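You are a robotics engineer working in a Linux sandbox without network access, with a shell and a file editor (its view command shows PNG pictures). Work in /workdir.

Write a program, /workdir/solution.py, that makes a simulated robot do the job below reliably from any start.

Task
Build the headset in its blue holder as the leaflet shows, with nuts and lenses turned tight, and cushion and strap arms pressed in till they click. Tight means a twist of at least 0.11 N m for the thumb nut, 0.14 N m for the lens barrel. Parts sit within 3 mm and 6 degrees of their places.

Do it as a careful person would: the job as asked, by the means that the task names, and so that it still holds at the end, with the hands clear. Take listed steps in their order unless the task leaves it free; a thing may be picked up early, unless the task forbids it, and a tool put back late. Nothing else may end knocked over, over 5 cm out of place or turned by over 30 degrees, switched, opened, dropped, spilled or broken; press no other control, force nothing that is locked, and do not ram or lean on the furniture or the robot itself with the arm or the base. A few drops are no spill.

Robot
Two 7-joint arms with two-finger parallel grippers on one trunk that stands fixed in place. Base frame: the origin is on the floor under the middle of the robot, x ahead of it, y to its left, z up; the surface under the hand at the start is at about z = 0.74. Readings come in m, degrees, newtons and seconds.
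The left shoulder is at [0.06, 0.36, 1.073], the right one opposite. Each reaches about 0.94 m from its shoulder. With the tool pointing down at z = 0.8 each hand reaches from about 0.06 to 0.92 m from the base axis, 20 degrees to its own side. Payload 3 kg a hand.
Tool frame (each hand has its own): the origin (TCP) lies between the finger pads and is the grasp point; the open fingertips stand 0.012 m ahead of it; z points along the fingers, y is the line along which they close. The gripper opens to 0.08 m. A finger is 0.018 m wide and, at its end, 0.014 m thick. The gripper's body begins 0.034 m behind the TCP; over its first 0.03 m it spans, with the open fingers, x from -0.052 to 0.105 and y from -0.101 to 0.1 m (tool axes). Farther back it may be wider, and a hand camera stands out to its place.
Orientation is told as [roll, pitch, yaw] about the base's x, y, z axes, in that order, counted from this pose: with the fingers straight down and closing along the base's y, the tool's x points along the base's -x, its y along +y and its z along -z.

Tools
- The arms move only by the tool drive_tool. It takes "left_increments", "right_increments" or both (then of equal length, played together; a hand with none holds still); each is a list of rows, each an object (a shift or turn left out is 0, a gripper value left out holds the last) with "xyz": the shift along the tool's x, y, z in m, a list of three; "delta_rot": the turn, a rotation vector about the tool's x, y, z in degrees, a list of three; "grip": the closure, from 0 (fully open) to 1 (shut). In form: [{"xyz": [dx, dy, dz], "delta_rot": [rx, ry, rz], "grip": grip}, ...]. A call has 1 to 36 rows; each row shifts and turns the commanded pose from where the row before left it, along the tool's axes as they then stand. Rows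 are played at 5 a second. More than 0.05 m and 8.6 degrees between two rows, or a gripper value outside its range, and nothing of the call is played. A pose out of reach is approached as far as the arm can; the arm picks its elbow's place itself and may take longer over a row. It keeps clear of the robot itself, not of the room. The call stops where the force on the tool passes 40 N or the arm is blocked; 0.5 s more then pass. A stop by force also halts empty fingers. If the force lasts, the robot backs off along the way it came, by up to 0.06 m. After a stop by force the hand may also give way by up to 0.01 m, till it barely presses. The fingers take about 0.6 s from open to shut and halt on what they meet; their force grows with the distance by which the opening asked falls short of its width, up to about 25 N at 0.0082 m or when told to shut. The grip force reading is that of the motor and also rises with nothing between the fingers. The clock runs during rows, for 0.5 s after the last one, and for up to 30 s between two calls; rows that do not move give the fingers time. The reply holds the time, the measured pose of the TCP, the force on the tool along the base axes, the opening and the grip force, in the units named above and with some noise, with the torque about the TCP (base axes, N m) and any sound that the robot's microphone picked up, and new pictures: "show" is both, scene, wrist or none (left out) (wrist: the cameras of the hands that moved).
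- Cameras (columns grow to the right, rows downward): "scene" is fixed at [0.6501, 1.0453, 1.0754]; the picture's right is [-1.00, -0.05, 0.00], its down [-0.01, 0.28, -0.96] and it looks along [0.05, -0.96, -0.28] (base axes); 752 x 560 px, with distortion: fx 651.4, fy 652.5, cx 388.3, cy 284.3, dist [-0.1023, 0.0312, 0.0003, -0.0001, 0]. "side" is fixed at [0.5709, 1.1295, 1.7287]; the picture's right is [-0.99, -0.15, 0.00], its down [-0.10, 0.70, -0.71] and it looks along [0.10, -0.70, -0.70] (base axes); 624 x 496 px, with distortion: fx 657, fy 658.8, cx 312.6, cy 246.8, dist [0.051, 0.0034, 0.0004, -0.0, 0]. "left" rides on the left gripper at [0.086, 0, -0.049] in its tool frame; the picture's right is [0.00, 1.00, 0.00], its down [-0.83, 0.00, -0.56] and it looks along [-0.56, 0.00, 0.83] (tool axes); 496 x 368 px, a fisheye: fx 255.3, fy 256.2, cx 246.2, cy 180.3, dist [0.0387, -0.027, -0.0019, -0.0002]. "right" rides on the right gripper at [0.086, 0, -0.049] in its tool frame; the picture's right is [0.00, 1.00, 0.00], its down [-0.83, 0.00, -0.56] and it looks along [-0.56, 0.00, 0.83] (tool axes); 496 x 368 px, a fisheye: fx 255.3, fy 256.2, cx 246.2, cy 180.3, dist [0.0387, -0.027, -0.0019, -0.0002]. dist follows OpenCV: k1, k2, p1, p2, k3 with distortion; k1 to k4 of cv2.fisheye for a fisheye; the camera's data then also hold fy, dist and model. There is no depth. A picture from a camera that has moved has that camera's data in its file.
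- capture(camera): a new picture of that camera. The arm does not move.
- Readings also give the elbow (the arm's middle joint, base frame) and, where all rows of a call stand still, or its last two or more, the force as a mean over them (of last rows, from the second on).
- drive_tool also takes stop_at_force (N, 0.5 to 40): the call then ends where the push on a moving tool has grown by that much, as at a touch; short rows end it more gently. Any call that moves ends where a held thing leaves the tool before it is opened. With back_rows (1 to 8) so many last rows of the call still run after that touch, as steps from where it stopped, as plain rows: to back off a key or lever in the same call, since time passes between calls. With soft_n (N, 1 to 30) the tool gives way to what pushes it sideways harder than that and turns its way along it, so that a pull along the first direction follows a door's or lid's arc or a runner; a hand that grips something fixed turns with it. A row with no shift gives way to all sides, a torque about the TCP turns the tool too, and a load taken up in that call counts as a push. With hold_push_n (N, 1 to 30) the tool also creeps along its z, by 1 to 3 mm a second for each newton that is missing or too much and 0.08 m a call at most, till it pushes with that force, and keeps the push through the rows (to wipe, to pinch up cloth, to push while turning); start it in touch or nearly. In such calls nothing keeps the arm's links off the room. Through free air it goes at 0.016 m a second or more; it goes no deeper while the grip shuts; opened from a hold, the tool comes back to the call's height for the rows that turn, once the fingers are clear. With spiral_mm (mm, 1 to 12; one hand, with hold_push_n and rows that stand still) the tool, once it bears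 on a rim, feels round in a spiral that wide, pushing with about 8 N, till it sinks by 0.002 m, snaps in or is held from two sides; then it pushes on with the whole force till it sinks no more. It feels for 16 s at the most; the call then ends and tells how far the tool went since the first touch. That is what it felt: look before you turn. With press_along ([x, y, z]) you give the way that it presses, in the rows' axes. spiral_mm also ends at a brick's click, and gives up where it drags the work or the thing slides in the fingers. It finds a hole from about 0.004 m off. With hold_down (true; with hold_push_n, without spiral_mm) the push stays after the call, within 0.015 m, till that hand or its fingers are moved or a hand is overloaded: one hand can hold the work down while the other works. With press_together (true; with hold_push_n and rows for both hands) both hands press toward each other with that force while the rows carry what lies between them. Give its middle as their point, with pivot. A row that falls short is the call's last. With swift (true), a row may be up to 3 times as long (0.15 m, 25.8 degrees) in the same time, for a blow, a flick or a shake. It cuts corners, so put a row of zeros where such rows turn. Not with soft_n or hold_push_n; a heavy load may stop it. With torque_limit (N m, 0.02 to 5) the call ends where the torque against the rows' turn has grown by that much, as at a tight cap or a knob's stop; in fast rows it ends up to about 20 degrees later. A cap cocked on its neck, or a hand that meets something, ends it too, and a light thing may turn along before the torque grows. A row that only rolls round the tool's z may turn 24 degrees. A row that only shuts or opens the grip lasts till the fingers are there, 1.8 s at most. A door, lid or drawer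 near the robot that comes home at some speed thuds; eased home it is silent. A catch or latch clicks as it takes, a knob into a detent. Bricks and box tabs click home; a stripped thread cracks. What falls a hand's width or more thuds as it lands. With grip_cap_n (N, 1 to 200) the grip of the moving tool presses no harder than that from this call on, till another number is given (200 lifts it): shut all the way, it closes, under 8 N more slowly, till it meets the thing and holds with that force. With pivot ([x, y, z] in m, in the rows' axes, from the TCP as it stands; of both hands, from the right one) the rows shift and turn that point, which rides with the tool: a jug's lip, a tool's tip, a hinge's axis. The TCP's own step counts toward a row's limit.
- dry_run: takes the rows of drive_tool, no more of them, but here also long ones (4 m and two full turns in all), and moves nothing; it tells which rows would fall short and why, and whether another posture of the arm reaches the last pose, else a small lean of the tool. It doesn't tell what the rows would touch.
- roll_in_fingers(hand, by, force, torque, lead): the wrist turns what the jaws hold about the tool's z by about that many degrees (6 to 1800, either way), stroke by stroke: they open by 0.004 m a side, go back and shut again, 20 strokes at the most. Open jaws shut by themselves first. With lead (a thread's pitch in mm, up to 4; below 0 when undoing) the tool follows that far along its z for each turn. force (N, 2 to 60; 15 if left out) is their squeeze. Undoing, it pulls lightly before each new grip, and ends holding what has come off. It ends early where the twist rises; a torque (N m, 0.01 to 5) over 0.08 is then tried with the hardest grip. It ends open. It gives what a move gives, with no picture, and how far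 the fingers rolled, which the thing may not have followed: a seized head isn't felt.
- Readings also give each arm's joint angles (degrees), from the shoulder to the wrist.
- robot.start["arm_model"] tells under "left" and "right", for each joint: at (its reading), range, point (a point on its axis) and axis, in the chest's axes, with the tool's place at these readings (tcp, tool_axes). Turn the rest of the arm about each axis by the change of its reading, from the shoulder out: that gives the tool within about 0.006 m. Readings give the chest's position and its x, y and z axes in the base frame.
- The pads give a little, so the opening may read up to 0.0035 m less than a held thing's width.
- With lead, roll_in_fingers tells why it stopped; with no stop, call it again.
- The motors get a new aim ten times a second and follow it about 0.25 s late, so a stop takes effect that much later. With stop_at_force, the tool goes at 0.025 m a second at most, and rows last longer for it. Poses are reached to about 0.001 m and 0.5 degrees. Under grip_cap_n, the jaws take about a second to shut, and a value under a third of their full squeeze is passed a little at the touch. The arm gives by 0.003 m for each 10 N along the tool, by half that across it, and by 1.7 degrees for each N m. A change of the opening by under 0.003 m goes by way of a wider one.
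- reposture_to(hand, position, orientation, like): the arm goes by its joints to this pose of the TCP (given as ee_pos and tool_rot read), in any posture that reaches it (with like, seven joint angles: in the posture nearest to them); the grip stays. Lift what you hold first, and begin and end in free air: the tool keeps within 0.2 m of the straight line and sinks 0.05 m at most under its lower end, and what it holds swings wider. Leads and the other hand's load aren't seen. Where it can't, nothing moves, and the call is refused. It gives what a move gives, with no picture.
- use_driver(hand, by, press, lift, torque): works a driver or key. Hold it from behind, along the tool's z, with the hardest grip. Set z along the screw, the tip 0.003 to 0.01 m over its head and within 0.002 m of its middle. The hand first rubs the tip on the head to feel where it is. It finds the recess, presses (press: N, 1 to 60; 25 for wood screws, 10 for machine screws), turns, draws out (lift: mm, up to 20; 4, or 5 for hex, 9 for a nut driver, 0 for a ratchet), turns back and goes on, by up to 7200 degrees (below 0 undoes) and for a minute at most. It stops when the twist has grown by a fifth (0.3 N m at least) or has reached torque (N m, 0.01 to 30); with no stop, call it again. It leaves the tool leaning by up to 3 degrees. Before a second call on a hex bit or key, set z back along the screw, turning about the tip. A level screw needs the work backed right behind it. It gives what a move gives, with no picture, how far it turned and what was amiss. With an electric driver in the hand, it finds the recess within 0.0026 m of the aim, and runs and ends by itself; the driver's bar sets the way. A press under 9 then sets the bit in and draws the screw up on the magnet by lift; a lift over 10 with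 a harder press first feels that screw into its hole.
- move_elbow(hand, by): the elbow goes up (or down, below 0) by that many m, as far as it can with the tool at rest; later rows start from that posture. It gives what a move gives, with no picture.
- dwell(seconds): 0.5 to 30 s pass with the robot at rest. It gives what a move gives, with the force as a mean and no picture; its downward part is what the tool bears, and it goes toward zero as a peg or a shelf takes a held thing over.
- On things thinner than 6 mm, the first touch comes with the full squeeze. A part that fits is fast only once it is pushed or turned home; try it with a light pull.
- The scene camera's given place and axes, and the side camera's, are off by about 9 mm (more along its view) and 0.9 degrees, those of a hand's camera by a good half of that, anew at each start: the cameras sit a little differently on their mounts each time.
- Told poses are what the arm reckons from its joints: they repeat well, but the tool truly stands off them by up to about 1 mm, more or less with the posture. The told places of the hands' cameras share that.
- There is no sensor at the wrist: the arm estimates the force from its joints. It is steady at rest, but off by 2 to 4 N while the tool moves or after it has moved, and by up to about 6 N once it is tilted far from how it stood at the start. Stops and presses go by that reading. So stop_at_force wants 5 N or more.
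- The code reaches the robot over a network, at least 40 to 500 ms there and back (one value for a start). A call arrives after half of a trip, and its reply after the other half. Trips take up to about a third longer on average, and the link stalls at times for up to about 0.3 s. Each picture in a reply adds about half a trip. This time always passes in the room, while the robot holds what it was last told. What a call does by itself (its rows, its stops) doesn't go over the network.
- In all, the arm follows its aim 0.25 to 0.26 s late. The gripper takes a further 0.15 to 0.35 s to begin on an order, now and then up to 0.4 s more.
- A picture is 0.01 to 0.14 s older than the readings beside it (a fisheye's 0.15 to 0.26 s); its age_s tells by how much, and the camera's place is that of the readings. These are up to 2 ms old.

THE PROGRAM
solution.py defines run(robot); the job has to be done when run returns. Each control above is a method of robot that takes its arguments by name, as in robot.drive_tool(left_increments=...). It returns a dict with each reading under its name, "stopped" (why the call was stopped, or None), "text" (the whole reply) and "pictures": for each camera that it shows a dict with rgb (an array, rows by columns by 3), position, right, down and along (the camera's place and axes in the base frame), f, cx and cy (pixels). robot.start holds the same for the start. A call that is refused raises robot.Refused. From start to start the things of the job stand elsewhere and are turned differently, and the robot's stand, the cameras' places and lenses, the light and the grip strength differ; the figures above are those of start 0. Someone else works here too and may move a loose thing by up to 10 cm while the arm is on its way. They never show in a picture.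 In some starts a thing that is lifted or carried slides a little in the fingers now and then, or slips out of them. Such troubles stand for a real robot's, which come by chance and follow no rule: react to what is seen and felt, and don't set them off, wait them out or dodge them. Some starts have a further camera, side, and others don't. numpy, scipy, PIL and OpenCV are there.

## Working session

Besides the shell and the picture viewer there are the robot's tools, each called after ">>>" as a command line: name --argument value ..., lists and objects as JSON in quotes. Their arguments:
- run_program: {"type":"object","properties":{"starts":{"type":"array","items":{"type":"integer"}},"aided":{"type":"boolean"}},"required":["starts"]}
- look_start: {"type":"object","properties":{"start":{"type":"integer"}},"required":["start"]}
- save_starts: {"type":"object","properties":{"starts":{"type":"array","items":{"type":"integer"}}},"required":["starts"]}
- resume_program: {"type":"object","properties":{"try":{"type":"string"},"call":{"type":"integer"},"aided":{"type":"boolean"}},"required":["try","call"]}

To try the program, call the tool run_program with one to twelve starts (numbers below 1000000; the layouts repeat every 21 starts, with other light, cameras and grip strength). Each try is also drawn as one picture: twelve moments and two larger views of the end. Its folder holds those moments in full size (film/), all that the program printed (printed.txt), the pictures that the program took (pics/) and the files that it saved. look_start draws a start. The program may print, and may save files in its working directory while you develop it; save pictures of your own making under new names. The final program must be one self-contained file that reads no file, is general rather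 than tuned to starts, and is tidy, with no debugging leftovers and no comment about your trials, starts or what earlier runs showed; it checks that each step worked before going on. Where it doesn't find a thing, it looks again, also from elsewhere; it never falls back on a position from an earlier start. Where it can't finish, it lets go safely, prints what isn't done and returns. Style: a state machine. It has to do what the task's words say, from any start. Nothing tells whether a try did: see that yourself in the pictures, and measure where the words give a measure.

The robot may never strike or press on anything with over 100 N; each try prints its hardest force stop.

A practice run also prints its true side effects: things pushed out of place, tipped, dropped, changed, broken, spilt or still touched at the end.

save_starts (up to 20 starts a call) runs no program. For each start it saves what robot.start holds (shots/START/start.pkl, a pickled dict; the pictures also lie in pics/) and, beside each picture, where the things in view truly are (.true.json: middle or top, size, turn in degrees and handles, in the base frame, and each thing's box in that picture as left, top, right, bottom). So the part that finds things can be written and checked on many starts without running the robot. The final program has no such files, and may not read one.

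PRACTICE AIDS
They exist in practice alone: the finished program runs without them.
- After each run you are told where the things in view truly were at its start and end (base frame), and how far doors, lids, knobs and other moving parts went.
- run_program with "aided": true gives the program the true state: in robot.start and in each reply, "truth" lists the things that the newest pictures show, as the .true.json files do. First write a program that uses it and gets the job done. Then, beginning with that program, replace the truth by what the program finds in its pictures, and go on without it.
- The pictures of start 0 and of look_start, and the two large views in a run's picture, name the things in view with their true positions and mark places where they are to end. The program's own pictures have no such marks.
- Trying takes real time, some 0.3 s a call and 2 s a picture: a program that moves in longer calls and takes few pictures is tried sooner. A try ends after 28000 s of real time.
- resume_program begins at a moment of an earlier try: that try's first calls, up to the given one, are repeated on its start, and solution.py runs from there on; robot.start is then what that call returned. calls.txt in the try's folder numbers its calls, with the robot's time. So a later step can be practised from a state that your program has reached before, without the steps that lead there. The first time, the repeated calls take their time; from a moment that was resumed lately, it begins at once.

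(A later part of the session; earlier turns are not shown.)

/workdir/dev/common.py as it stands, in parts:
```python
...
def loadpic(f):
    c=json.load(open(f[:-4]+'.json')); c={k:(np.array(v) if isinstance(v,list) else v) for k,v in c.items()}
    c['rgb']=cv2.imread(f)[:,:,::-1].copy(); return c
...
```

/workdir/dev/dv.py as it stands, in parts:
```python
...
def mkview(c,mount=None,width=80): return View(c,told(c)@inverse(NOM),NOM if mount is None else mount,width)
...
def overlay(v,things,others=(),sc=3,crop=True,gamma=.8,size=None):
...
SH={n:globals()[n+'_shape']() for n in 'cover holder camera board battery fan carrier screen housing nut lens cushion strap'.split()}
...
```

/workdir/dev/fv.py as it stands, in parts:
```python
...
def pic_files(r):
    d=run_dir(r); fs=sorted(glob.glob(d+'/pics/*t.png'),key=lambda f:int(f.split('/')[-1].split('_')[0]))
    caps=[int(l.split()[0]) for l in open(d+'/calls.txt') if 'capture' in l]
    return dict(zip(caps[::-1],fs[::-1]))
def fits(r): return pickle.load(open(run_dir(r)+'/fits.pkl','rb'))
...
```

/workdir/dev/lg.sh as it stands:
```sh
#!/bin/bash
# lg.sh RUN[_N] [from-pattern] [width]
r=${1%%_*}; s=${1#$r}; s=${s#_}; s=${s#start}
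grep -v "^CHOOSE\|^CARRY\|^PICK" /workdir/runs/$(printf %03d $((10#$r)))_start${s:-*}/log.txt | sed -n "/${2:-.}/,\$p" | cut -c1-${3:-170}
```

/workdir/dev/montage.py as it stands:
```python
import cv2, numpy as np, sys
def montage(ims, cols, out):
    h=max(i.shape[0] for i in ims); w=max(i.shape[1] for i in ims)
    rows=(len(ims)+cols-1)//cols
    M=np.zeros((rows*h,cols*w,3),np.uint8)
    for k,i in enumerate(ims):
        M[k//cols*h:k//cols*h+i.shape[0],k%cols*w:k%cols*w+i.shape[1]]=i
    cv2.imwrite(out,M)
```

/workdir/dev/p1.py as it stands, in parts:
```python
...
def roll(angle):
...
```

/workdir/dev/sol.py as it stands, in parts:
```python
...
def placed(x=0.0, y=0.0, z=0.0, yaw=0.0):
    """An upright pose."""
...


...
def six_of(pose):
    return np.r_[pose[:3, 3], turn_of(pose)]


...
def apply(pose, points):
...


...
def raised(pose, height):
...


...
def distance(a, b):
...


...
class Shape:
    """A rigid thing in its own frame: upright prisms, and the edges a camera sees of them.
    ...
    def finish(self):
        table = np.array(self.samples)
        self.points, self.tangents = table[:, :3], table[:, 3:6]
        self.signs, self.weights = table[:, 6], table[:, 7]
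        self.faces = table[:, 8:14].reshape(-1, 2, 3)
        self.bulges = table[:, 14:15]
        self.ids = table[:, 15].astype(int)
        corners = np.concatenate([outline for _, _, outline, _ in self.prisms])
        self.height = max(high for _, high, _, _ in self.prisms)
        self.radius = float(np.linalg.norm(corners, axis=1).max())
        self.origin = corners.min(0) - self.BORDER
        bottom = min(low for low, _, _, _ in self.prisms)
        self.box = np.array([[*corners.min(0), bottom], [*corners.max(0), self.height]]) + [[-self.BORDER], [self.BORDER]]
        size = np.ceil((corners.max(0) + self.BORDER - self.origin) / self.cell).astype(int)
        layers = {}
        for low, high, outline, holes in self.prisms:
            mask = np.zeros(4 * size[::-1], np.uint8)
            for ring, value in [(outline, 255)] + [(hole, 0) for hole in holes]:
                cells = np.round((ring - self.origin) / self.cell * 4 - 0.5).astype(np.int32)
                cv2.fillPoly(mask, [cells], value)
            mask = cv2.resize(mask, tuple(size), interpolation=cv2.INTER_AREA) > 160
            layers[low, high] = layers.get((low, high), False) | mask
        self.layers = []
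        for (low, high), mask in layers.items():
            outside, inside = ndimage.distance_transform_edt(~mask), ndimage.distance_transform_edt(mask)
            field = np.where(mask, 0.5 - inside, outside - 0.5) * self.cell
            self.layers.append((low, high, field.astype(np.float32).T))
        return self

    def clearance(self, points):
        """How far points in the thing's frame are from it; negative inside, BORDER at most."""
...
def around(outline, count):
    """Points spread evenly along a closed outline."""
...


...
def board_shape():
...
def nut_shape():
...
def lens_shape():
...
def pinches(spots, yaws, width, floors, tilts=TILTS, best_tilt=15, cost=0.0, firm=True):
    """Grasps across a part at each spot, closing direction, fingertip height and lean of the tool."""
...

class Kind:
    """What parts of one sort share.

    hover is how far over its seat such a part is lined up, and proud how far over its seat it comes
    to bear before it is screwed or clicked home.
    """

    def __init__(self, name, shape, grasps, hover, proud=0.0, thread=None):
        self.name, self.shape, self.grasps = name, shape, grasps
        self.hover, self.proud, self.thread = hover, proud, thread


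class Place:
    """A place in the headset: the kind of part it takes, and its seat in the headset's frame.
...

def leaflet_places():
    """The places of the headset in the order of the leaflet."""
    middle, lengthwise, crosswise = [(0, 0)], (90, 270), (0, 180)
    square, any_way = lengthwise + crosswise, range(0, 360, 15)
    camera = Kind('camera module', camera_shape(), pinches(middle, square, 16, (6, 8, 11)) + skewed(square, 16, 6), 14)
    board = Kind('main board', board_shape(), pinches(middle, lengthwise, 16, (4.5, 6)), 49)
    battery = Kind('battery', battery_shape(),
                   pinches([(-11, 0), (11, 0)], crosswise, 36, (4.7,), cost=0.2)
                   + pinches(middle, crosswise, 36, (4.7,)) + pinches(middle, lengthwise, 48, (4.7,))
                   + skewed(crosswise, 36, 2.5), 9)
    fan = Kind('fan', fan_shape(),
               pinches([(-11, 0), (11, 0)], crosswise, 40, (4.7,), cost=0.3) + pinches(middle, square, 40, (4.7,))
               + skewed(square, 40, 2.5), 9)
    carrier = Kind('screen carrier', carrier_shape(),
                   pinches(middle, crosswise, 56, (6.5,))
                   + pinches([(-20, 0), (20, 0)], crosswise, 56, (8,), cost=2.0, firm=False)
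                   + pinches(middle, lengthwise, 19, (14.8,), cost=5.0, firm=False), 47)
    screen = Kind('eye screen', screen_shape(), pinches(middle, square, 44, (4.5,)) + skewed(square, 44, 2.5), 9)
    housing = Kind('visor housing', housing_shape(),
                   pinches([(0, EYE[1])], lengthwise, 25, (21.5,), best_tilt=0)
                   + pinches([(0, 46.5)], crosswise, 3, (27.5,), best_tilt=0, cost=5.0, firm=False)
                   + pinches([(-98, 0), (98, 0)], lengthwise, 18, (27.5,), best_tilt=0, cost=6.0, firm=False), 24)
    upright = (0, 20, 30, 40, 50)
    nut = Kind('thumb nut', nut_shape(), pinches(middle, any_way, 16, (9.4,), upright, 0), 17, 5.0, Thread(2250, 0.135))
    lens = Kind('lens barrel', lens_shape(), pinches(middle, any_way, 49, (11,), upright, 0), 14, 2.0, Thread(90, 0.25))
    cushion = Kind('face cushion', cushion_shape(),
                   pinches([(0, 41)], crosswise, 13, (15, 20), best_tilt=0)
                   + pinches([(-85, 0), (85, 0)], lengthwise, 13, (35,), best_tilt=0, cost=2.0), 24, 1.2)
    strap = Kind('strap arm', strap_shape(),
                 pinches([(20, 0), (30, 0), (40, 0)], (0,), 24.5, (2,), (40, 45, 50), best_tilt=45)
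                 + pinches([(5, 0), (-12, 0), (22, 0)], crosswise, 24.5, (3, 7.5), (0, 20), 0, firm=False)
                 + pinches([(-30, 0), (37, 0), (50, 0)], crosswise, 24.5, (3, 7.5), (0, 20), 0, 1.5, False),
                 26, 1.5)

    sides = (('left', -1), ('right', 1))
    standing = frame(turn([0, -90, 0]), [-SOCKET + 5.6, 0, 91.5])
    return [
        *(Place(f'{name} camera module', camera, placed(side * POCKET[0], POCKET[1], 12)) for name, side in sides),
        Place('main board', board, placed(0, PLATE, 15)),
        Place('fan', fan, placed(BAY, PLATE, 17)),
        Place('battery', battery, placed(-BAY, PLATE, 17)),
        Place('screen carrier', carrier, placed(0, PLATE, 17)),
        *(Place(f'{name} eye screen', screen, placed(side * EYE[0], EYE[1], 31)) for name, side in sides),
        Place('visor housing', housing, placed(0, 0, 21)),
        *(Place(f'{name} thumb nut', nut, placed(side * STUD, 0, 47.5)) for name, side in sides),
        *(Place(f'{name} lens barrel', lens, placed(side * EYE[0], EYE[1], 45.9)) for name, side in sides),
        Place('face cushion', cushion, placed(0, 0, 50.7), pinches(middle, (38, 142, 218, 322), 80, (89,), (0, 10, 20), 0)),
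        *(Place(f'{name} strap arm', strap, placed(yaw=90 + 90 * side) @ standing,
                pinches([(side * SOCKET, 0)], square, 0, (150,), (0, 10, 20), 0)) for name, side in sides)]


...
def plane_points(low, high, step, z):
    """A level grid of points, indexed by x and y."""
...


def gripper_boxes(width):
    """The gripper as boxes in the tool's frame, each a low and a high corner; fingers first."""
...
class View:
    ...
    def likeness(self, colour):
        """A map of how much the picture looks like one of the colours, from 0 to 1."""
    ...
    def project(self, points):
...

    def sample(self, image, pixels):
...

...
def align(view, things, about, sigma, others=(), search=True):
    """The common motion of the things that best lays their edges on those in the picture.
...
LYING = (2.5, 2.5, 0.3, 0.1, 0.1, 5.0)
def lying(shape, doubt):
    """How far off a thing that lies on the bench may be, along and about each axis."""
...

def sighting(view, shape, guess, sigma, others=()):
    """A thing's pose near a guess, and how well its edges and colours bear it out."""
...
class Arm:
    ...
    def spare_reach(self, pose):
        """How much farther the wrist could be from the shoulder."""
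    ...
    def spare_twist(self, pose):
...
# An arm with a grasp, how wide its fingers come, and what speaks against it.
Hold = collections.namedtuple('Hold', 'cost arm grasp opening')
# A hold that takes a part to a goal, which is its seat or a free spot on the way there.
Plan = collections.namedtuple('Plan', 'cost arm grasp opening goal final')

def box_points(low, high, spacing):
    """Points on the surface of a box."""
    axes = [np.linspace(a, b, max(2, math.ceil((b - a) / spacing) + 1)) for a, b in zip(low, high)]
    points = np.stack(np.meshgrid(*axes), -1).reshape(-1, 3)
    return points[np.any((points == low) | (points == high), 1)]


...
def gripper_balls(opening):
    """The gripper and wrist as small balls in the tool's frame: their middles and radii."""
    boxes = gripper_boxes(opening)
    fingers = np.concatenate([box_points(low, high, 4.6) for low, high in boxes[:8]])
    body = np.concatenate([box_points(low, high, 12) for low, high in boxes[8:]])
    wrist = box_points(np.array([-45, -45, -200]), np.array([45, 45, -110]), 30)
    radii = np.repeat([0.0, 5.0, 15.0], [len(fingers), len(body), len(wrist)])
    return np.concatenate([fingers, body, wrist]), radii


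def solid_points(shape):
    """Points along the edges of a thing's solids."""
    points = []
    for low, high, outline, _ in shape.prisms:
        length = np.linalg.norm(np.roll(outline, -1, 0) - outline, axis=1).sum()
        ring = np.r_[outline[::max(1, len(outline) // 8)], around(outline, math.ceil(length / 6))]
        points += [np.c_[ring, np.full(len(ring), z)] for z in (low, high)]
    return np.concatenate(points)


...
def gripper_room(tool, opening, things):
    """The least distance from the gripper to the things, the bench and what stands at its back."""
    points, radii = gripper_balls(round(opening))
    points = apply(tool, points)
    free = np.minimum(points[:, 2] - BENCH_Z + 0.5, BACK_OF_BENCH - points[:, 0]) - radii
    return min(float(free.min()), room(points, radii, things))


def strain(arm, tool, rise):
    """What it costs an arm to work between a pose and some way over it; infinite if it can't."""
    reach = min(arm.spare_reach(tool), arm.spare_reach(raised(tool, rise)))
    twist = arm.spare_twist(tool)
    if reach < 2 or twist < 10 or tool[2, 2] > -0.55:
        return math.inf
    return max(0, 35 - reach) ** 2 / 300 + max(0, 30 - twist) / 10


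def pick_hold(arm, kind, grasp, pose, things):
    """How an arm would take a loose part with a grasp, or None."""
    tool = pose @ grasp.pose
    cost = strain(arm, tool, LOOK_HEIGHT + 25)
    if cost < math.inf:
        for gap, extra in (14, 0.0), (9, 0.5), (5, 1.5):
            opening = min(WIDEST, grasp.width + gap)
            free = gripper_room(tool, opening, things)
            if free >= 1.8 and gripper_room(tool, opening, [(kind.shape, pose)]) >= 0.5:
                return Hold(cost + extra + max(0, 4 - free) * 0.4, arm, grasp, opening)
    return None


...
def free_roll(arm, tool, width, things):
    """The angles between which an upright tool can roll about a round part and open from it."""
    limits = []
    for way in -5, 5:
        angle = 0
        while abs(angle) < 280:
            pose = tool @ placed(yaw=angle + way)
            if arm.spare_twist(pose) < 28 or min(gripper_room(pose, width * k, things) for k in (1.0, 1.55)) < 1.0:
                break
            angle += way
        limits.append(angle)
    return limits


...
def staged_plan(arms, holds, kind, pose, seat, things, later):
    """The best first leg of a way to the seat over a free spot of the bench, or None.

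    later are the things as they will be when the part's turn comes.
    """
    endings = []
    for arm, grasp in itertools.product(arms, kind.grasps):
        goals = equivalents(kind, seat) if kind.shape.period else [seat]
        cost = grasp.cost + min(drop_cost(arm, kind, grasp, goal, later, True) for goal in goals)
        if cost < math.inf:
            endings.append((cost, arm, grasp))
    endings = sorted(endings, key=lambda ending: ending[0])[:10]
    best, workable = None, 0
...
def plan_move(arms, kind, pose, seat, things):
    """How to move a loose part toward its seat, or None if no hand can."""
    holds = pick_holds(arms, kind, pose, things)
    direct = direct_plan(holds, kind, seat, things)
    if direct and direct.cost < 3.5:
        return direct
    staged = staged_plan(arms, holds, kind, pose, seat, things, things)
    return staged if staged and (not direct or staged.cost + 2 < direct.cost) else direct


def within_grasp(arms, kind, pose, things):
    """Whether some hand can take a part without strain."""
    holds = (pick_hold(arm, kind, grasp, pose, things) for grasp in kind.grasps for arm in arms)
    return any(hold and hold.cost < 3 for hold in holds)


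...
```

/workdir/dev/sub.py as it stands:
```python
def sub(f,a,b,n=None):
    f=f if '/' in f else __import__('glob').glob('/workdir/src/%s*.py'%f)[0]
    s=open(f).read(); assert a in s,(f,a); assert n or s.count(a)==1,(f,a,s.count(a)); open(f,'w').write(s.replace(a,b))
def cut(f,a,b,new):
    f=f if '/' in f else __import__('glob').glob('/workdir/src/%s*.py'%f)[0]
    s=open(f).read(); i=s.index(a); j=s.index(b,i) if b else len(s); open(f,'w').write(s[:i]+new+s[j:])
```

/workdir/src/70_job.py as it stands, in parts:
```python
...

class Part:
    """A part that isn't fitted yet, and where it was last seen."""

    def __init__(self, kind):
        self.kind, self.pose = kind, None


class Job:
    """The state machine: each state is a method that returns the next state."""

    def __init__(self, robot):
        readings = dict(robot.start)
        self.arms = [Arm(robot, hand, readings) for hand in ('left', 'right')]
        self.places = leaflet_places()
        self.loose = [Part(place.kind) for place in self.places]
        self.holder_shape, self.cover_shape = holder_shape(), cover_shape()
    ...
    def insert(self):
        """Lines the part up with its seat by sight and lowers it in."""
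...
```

```bash
cd /workdir; python3 - <<'P'
import sys; sys.path.insert(0,'dev')
from sub import *
# seats and grasps
sub('35',"Place('main board', board, placed(0, PLATE, 15))","Place('main board', board, placed(0, PLATE, 15.4))")
sub('35',"placed(BAY, PLATE, 17))","placed(BAY, PLATE, 17.6))")
sub('35',"placed(-BAY, PLATE, 17))","placed(-BAY, PLATE, 17.6))")
sub('35',"carrier, placed(0, PLATE, 17))","carrier, placed(0, PLATE, 17.6))")
sub('35',"EYE[1], 31))","EYE[1], 32.3))")
sub('35',"housing, placed(0, 0, 21))","housing, placed(0, 0, 21.4))")
sub('35',"pinches(middle, lengthwise, 16, (4.5, 6)), 49)","\n                 pinches(middle, lengthwise, 16, (4.5, 6)) + pinches(middle, crosswise, 32, (6.5,), cost=2.0, firm=False), 49)")
sub('35',"board_shape(), \n","board_shape(),\n")
sub('35',"                   + pinches(middle, lengthwise, 19,","                   + pinches([(-45, 0), (45, 0), (-70, 0), (70, 0)], crosswise, 56, (7,), cost=4.0, firm=False)\n                   + pinches(middle, lengthwise, 19,")
sub('35',"pinches([(0, 46.5)], crosswise","pinches([(0, 46.5), (-45, -46.5), (45, -46.5)], crosswise")
cut('35',"    upright = (0, 20","    cushion = ","""    nut = Kind('thumb nut', nut_shape(), round_grasps(16, 9.4), 17, 5.0, Thread(2250, 0.135))
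    lens = Kind('lens barrel', lens_shape(), round_grasps(49, 11), 14, 2.0, Thread(90, 0.25))
""")
sub('35',"    square, any_way = lengthwise + crosswise, range(0, 360, 15)\n","    square = lengthwise + crosswise\n")
sub('35',"class Kind:",'''def round_grasps(width, floor):
    """Grasps of a round part from every side. Only an upright tool can screw it in."""
    yaws = range(0, 360, 15)
    return (pinches([(0, 0)], yaws, width, (floor,), (0,), 0)
            + pinches([(0, 0)], yaws, width, (floor,), (20, 30, 40, 50), 0, firm=False))


class Kind:''')
sub('35',"(3, 7.5), (0, 20), 0, firm","(3, 7.2), (0, 20), 0, firm")
sub('35',"(3, 7.5), (0, 20), 0, 1.5","(3, 7.2), (0, 20), 0, 1.5")
sub('35',"def leaflet_places():",'''class Part:
    """A part that isn't fitted yet: where it was last seen, and the grasps that it may be taken with."""

    def __init__(self, kind):
        self.kind, self.pose, self.grasps = kind, None, kind.grasps

    def distrust(self, failed):
        """Counts a failure against a grasp and those that are much like it."""
        def alike(grasp):
            return distance(grasp.pose, failed.pose) < 8 and grasp.pose[:3, 1] @ failed.pose[:3, 1] > 0.95

        self.grasps = [grasp._replace(cost=grasp.cost + 2 * alike(grasp)) for grasp in self.grasps]


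def leaflet_places():''')
sub('20',"        size = np.ceil((corners","        self.extent = float(np.linalg.norm(np.abs(self.box).max(0) - self.BORDER)) + self.BORDER\n        size = np.ceil((corners")
P
cat > src/60_planning.py <<'E'
# ---------------------------------------------------------------- planning

BACK_OF_BENCH = 1050.0
FRONT_OF_SPOTS = 540.0
LOOK_HEIGHT = 45.0
RELEASE_GAP = 5.0

# An arm with a grasp, how wide its fingers come, and what speaks against it.
Hold = collections.namedtuple('Hold', 'cost arm grasp opening')
# A hold that takes a part to a goal, which is its seat or a free spot on the way there.
Plan = collections.namedtuple('Plan', 'cost arm grasp opening goal final')


def box_points(low, high, spacing):
    """Points on the surface of a box."""
    axes = [np.linspace(a, b, max(2, math.ceil((b - a) / spacing) + 1)) for a, b in zip(low, high)]
    points = np.stack(np.meshgrid(*axes), -1).reshape(-1, 3)
    return points[np.any((points == low) | (points == high), 1)]


@functools.cache
def gripper_balls(opening):
    """The gripper and wrist as small balls in the tool's frame: their middles and radii."""
    boxes = gripper_boxes(opening)
    fingers = np.concatenate([box_points(low, high, 4.6) for low, high in boxes[:8]])
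    body = np.concatenate([box_points(low, high, 12) for low, high in boxes[8:]])
    wrist = box_points(np.array([-45, -45, -200]), np.array([45, 45, -110]), 30)
    radii = np.repeat([0.0, 5.0, 15.0], [len(fingers), len(body), len(wrist)])
    return np.concatenate([fingers, body, wrist]), radii


@functools.cache
def solid_points(shape):
    """Points along the edges of a thing's solids."""
    points = []
    for low, high, outline, _ in shape.prisms:
        length = np.linalg.norm(np.roll(outline, -1, 0) - outline, axis=1).sum()
        ring = np.r_[outline[::max(1, len(outline) // 8)], around(outline, math.ceil(length / 6))]
        points += [np.c_[ring, np.full(len(ring), z)] for z in (low, high)]
    return np.concatenate(points)


def room(points, things, radii=0.0, enough=Shape.BORDER):
    """The least distance from points or balls to any of the things, up to what is enough."""
    radii = np.broadcast_to(radii, len(points))
    least, low, high = min(enough, Shape.BORDER - radii.max()), points.min(0), points.max(0)
    for shape, pose in things:
        if math.dist(pose[:3, 3], np.clip(pose[:3, 3], low, high)) < shape.extent:
            local = (points - pose[:3, 3]) @ pose[:3, :3]
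            slack = (Shape.BORDER - least - radii)[:, None]
            near = np.all((local > shape.box[0] + slack) & (local < shape.box[1] - slack), 1)
            if near.any():
                least = min(least, float((shape.clearance(local[near]) - radii[near]).min()))
    return least


def gripper_room(tool, opening, things, enough=4.0):
    """The least distance from the gripper to the things, the bench and what stands at its back."""
    points, radii = gripper_balls(round(opening))
    points = apply(tool, points)
    free = np.minimum(points[:, 2] - BENCH_Z + 0.5, BACK_OF_BENCH - points[:, 0]) - radii
    return room(points, things, radii, min(enough, float(free.min())))


def strain(arm, tool, rise):
    """What it costs an arm to work between a pose and some way over it; infinite if it can't."""
    reach = min(arm.spare_reach(tool), arm.spare_reach(raised(tool, rise)))
    if reach < 2 or tool[2, 2] > -0.55 or (twist := arm.spare_twist(tool)) < 10:
        return math.inf
    return max(0, 35 - reach) ** 2 / 300 + max(0, 30 - twist) / 10


def pick_hold(arm, shape, grasp, pose, things):
    """How an arm would take a loose part with a grasp, or None."""
    tool, holds = pose @ grasp.pose, []
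    cost = strain(arm, tool, LOOK_HEIGHT + 25)
    for gap, extra in ((14, 0.0), (9, 0.5), (5, 1.5)) if cost < math.inf else ():
        opening = min(WIDEST, grasp.width + gap)
        free = gripper_room(tool, opening, things)
        if free >= 0.7 and gripper_room(tool, opening, [(shape, pose)]) >= 0.5:
            holds.append(Hold(cost + extra + 0.4 * (4 - free) + 1.5 * max(0, 1.8 - free), arm, grasp, opening))
            if free > 3:
                break
    return min(holds, key=lambda hold: hold.cost, default=None)


def pick_holds(arms, part, things):
    """All ways to take a part, the best first."""
    holds = (pick_hold(arm, part.kind.shape, grasp, part.pose, things) for arm in arms for grasp in part.grasps)
    return sorted(filter(None, holds), key=lambda hold: hold.cost + hold.grasp.cost)


def drop_cost(arm, kind, grasp, goal, things, final, limit=math.inf):
    """What it costs an arm to bring a part to a goal with a grasp and let go; infinite from a limit on."""
    if final and not grasp.firm:
        return math.inf
    tool, screwing = goal @ grasp.pose, final and kind.thread
    cost = strain(arm, tool, kind.hover + 25)
    if screwing and cost < limit:
        cost = 2 * cost + max(0, 80 - arm.spare_twist(tool)) / 10
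    if cost >= limit or screwing and any(
            gripper_room(tool @ placed(yaw=yaw), 1.55 * grasp.width, things) <= 1 for yaw in (0, 25, 50)):
        return math.inf
    free = min(gripper_room(tool, grasp.width + gap, things) for gap in (0, RELEASE_GAP))
    cost += max(0, 3 - free) * 0.6
    return cost if cost < limit and free >= 0.7 else math.inf


def free_roll(arm, tool, width, things):
    """The angles between which an upright tool can roll about a round part and open from it."""
    limits = []
    for way in -5, 5:
        angle = 0
        while abs(angle) < 280:
            pose = tool @ placed(yaw=angle + way)
            if arm.spare_twist(pose) < 28 or min(gripper_room(pose, width * k, things) for k in (1.0, 1.55)) < 1.0:
                break
            angle += way
        limits.append(angle)
    return limits


def equivalents(shape, pose, step=15):
    """The poses in which a part looks the same."""
    return [pose @ placed(yaw=yaw) for yaw in range(0, 360, shape.period or step)]


def direct_plan(holds, kind, seat, things):
    """The best way straight to the seat, or None."""
    best, limit, hopeless = None, math.inf, set()
    for hold in holds:
        cost = hold.cost + hold.grasp.cost
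        if cost < limit and hold.grasp.firm and hold.arm not in hopeless:
            for goal in equivalents(kind.shape, seat):
                total = cost + drop_cost(hold.arm, kind, hold.grasp, goal, things, True, limit - cost)
                if total < limit:
                    best, limit = Plan(total, hold.arm, hold.grasp, hold.opening, goal, True), total
            if not kind.shape.period:
                hopeless.add(hold.arm)
    return best


def free_spots(shape, near, things):
    """Poses on the bench where a part could lie, the nearest to a point first, with how cramped they are."""
    spots = plane_points((FRONT_OF_SPOTS + 10, -460), (800, 600), 20, BENCH_Z).reshape(-1, 3)
    for spot in spots[np.argsort(np.linalg.norm(spots[:, :2] - near, axis=1))]:
        if room(spot[None] + [0, 0, 2], things) >= 32:
            for yaw in range(0, 360, 30) if shape.period else (0,):
                pose = placed(*spot, yaw)
                there = apply(pose, solid_points(shape))
                if there[:, 0].min() > FRONT_OF_SPOTS and (free := room(there, things)) >= 22:
                    yield pose, (Shape.BORDER - free) / 15


def plan_to_spot(holds, kind, near, things, onward=lambda spot, limit: 0.0):
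    """The best way to a free spot, counting what the way onward from there costs; or None."""
    best, limit, workable = None, math.inf, 0
    for spot, cramped in itertools.islice(free_spots(kind.shape, near, things), 500 if holds else 0):
        later = cramped + onward(spot, limit - cramped - holds[0].cost)
        for hold, goal in itertools.product(holds[:12], equivalents(kind.shape, spot, 60)):
            cost = later + hold.cost + hold.grasp.cost / 2
            if cost < limit:
                cost += drop_cost(hold.arm, kind, hold.grasp, goal, things, False, limit - cost)
                if cost < limit:
                    best, limit = Plan(cost, hold.arm, hold.grasp, hold.opening, goal, False), cost
        workable += best is not None
        if workable >= 60:
            break
    return best


def staged_plan(arms, holds, part, seat, things, later):
    """The best first leg of a way to the seat over a free spot of the bench, or None.

    later are the things as they will be when the part's turn comes.
    """
    kind, endings = part.kind, []
    for arm, grasp in itertools.product(arms, part.grasps if holds else ()):
        goals = equivalents(kind.shape, seat, 360)
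        cost = grasp.cost + min(drop_cost(arm, kind, grasp, goal, later, True) for goal in goals)
        if cost < math.inf:
            endings.append((cost, arm, grasp))
    endings = sorted(endings, key=lambda ending: ending[0])[:10]

    def onward(spot, limit):
        least = math.inf
        for cost, arm, grasp in endings:
            if cost < min(least, limit) and (hold := pick_hold(arm, kind.shape, grasp, spot, later)):
                least = min(least, cost + hold.cost)
        return least

    near = (part.pose[:2, 3] + seat[:2, 3]) / 2 - [80, 0]
    return plan_to_spot(holds, kind, near, things, onward) if endings else None


def plan_move(arms, part, seat, things):
    """How to move a loose part toward its seat, or None if no hand can."""
    holds = pick_holds(arms, part, things)
    direct = direct_plan(holds, part.kind, seat, things)
    if direct and direct.cost < 3.5:
        return direct
    staged = staged_plan(arms, holds, part, seat, things, things)
    return staged if staged and (not direct or staged.cost + 2 < direct.cost) else direct


def within_grasp(arms, part, things):
    """Whether some hand can take a part without strain."""
    holds = (pick_hold(arm, part.kind.shape, grasp, part.pose, things) for grasp in part.grasps for arm in arms)
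    return any(hold and hold.cost < 3 for hold in holds)
E
grep -n "def plan_ahead" -A16 src/70_job.py | head -3; cat runs/026_start7/calls.txt | head -3; dev/lg.sh 26_7 "APPROACH @32" 190 | head -24
```

```text
181:    def plan_ahead(self, part):
182-        """Plans to move a part away now if the growing headset would keep the hands from it."""
183-        if part.pose is None or part.kind is self.place.kind or distance(part.pose, self.holder) > 230:
1 4.4 s drive_tool
2 7.2 s drive_tool
3 7.7 s capture
APPROACH @32 left camera module <- lens barrel right tilt 40 stage cost 5.0 open 63 [883.1 -36.1 -0.0]
  #33 106s L 19r  [400.6 470.8 1010.1] [0.0 0.0 0.0] w79.9 F [0.3 -1.2 -1.9] Tz 0.02 q7 -8 
  #34 114s R 36r  [882.4 -37.5 810.5] [0.1 40.1 -165.0] w63.0 F [0.8 1.2 1.1] Tz 0.10 q7 -148 
      TRUE lens barrel [0.884, -0.035, 0.751] yaw 168.0 tilt 0 [0.74, 0.761]
     fit p35 lens barrel sup 0.37 n119 [1.09 0.60 0.02 0.00 0.00 0.00]
  #36 117s R 8r  [853.5 -44.3 914.0] [0.0 30.0 -165.1] w79.9 F [-0.5 0.6 -0.2] Tz 0.05 q7 -153 
      TRUE lens barrel [0.884, -0.035, 0.751] yaw 168.0 tilt 0 [0.74, 0.761]
APPROACH @37 left camera module <- strap arm left tilt 0 stage cost 0.8 open 38.5 [614.1 54.5 -86.8]
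  #38 129s R 32r  [399.6 -469.1 1009.9] [0.1 0.2 -0.4] w79.9 F [-0.3 -0.3 0.4] Tz 0.01 q7 -24 
  #39 134s L 20r  [614.4 49.1 799.7] [0.0 0.0 -86.8] w38.5 F [0.1 -0.6 0.4] Tz 0.05 q7 -57 
      TRUE strap arm [0.615, 0.054, 0.745] yaw -87.0 tilt 90 [0.74, 0.751]
     fit p40 strap arm sup 0.66 n149 [-0.97 1.62 -0.20 -0.00 0.01 -0.20]
  #41 136s L 3r  [615.9 50.7 777.0] [0.0 0.1 -86.8] w38.5 F [0.6 -0.9 -1.5] Tz 0.05 q7 -58 
  #42 139s L 7r saf=8.0 [616.1 50.8 754.9] [0.0 0.1 -86.8] w38.5 F [-0.8 -0.2 -1.4] Tz 0.08 q7 -58 
  #43 141s L 2r  [616.1 50.7 754.9] [0.0 0.0 -86.8] w23.9 F [-0.6 0.0 -1.2] Tz 0.05 q7 -58 
      TRUE strap arm [0.616, 0.054, 0.746] yaw 71.0 tilt 90 [0.74, 0.751]
     fit p44 strap arm sup 0.45 n125 [-0.43 0.87 -0.09 -0.00 0.06 -0.20]
SET_DOWN @44
  #45 147s L 24r  [605.2 3.2 770.6] pg[0.05 -0.55 15.62 0.09 -0.16 -0.26] w23.9 F [0.4 -0.3 -1.4] Tz 0.09 q7 -160 
  #46 150s L 7r saf=8.0 [605.2 2.9 755.1] pg[0.33 -0.54 0.12 0.14 -0.08 -0.26] w23.9 F [-0.4 0.3 -2.1] Tz 0.27 q7 -159 
  #47 152s L 2r  [605.2 2.9 755.1] [0.0 0.1 150.1] w29.0 F [-0.3 0.3 -1.9] Tz 0.26 q7 -159 
  #48 154s L 5r  [605.2 3.0 799.9] [0.1 0.1 150.1] w29.0 F [1.6 -0.2 -0.7] Tz 0.07 q7 -161 
APPROACH @48 left camera module <- camera module left tilt 30 final cost 1.1 open 30 [671.6 462.4 33.8]
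  #49 162s L 33r  [671.6 461.5 807.9] [-0.2 30.0 -56.3] w29.0 F [-0.4 -1.9 -0.7] Tz 0.22 q7 -48 
```

```bash
cd /workdir/dev; sed -i 's/^KIND=/KIND=/' dv.py; cat > t27.py <<'E'
import fv
from fv import *
ims=[]
pf=pic_files('26_7'); F={x[0]:x for x in fits('26_7')}
mount={'right':F[35][2],'left':F[416][2]}
for n,xy in ((35,(884,-35)),(36,(884,-35)),(416,(533,-201)),(418,(533,-201))):
    c=common.loadpic(pf[n]); v=mkview(c,mount['right' if 'right' in pf[n] else 'left'],63 if n in(35,416) else 80)
    sh=SH['lens']; s=sighting(v,sh,placed(*xy,740),LYING); 
    print(n,round(s.merit,2),six_of(s.pose)[:2],round(align(v,[(sh,s.pose)],s.pose,lying(sh,1)).support,2),{k:round(float(v.sample(v.likeness(k),v.project(apply(s.pose,p))[None]).mean()),2) for k,p in sh.swatches.items()})
    for k in('teal','dark'): print('   ',k,np.median(v.sample(v.tones,v.project(apply(s.pose,sh.swatches[k]))[None])[0],0))
    ims+= [overlay(v,[(sh,s.pose)],size=(370,370))]
montage(ims,4,'/workdir/v/a.png')
E
cd ..; git status 2>/dev/null | head -1; cd dev; python3 t27.py
```

```text
35 0.21 [885.09 -35.44] 0.36 {'teal': 0.36, 'dark': 0.84, 'bench': 0.69}
    teal [-0.67 -0.24  0.16]
    dark [-1.3  -0.04  0.05]Traceback (most recent call last):
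  File "/workdir/dev/t27.py", line 7, in <module>
    c=common.loadpic(pf[n]); v=mkview(c,mount['right' if 'right' in pf[n] else 'left'],63 if n in(35,416) else 80)
                     ~~^^^
KeyError: 36
```

View /workdir/v/a.png

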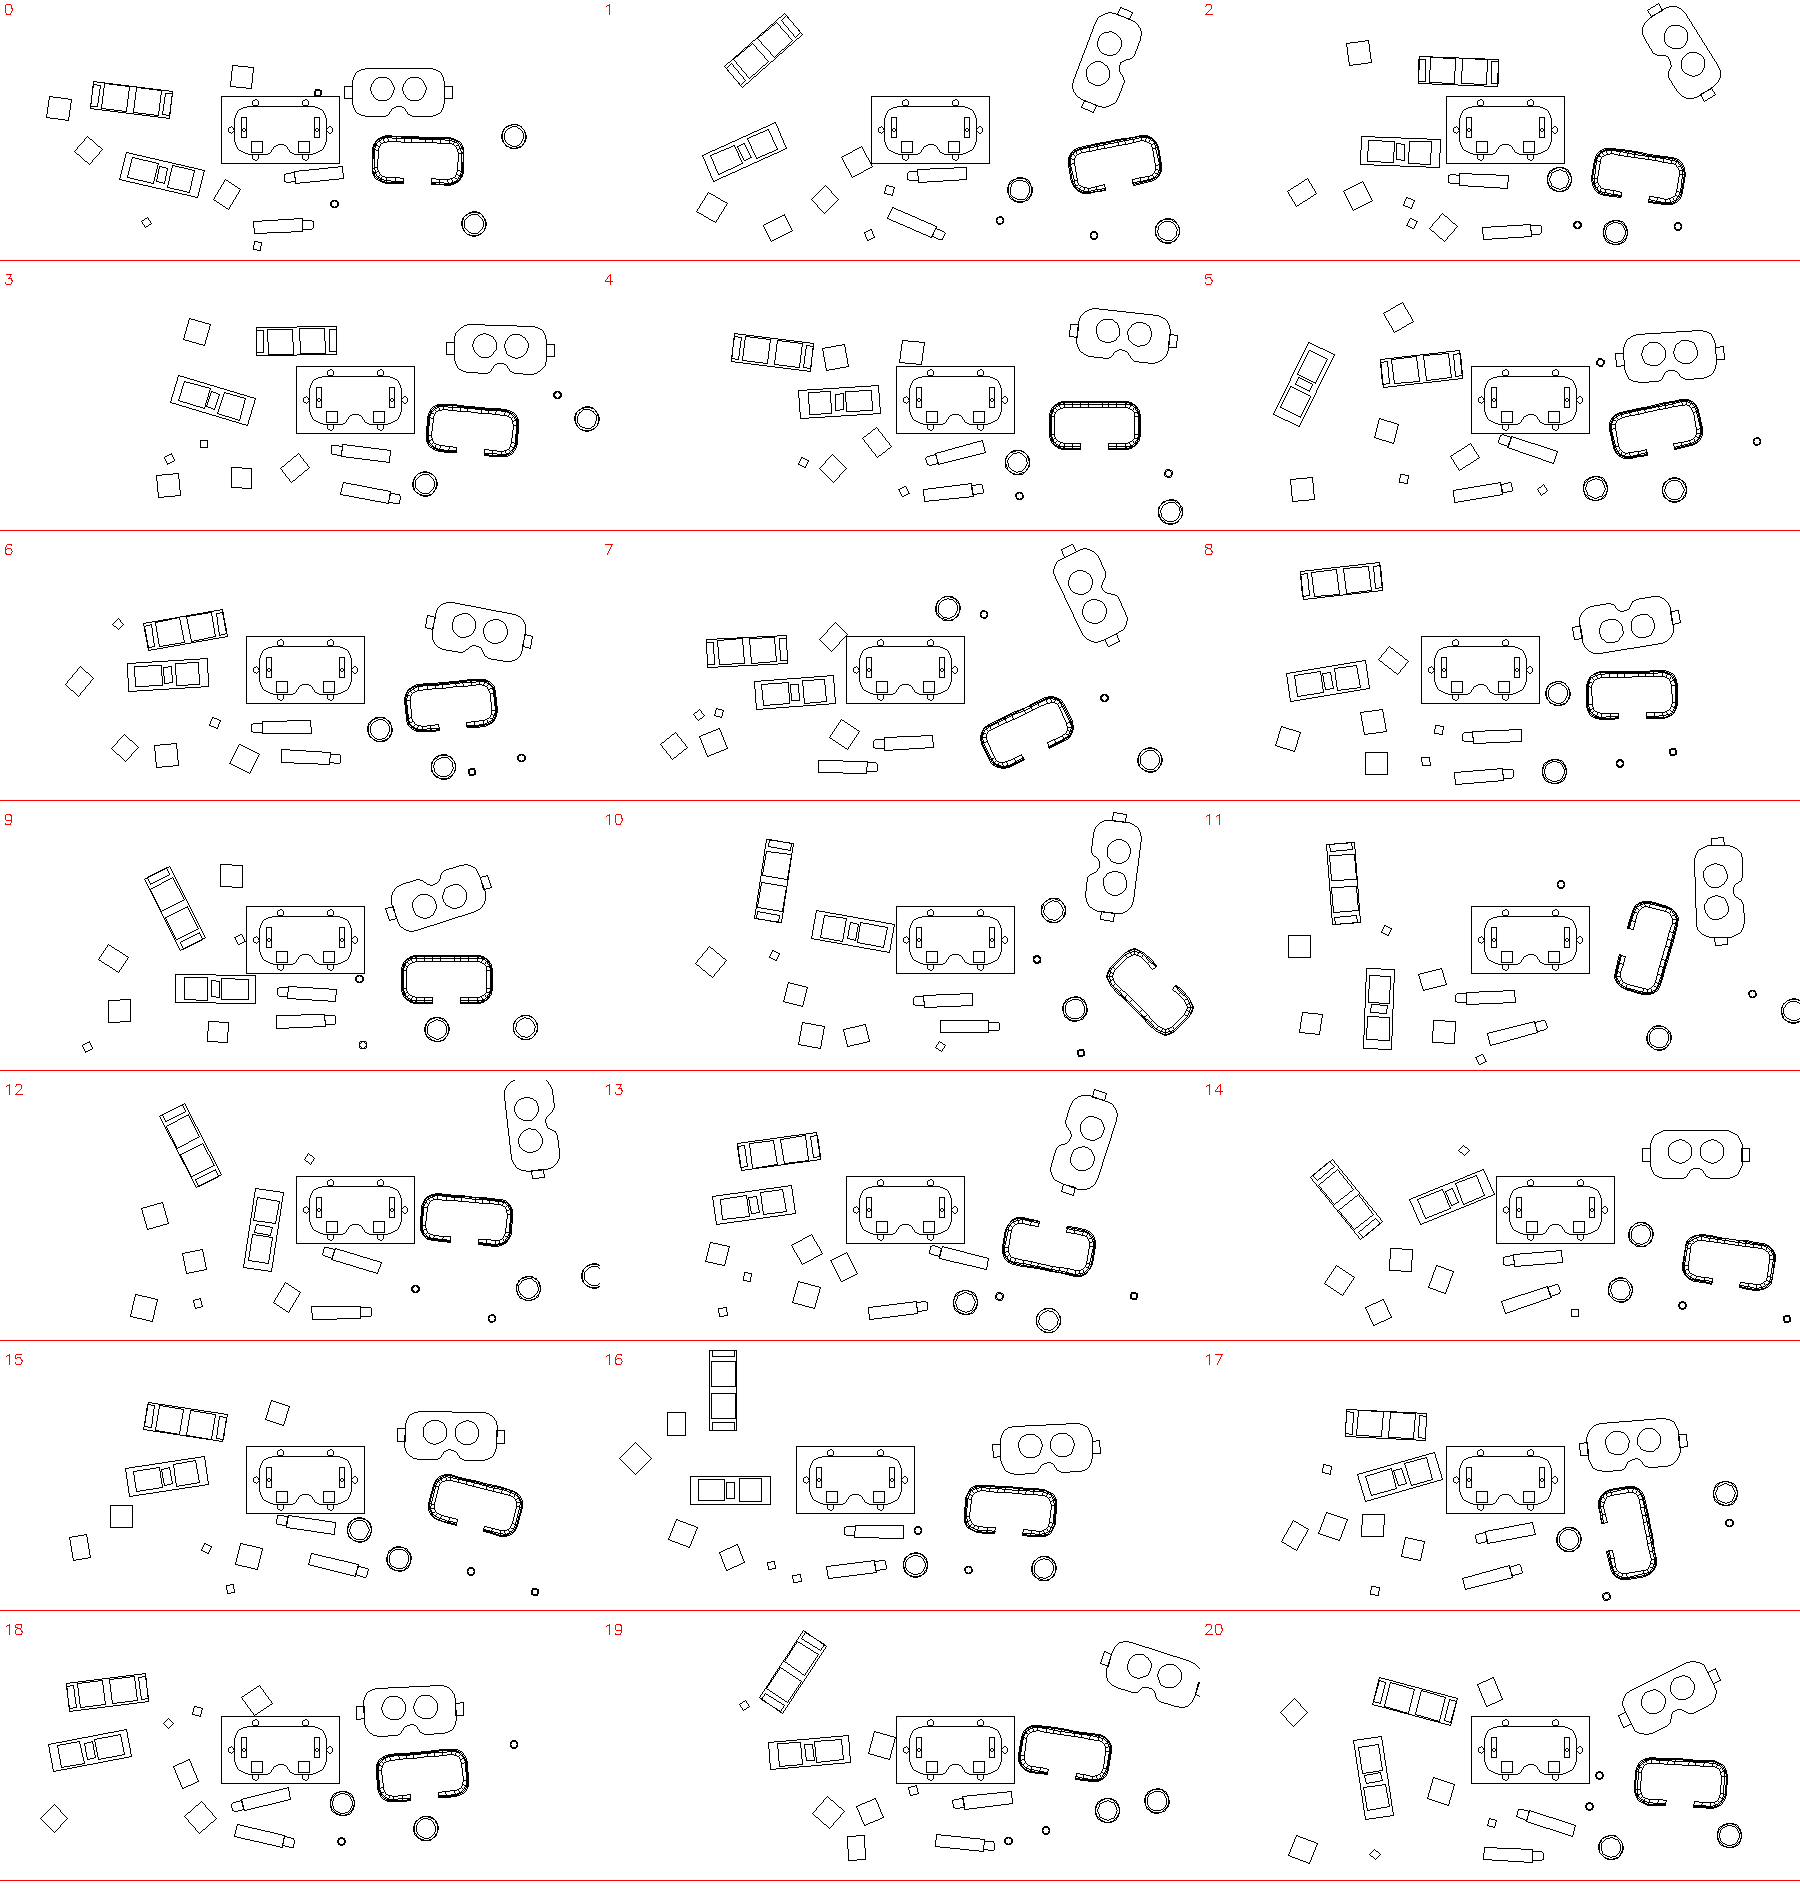

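```bash
cd /workdir/dev; sed -i 's/(36,(884/(37,(884/' t27.py; python3 t27.py
```

```text
35 0.21 [885.09 -35.44] 0.36 {'teal': 0.36, 'dark': 0.84, 'bench': 0.69}
    teal [-0.67 -0.24  0.16]
    dark [-1.3  -0.04  0.05]
37 0.22 [885.16 -35.27] 0.31 {'teal': 0.59, 'dark': 0.82, 'bench': 0.89}
    teal [-0.6  -0.26  0.16]
    dark [-0.93 -0.01  0.04]
416 0.19 [ 531.98 -200.5 ] 0.48 {'teal': 0.22, 'dark': 0.78, 'bench': 0.41}
    teal [-0.7  -0.21  0.14]
    dark [-1.31 -0.08  0.06]
418 0.28 [ 532.63 -200.97] 0.41 {'teal': 0.57, 'dark': 0.9, 'bench': 0.57}
    teal [-0.59 -0.27  0.16]
    dark [-0.93 -0.03  0.05]
```

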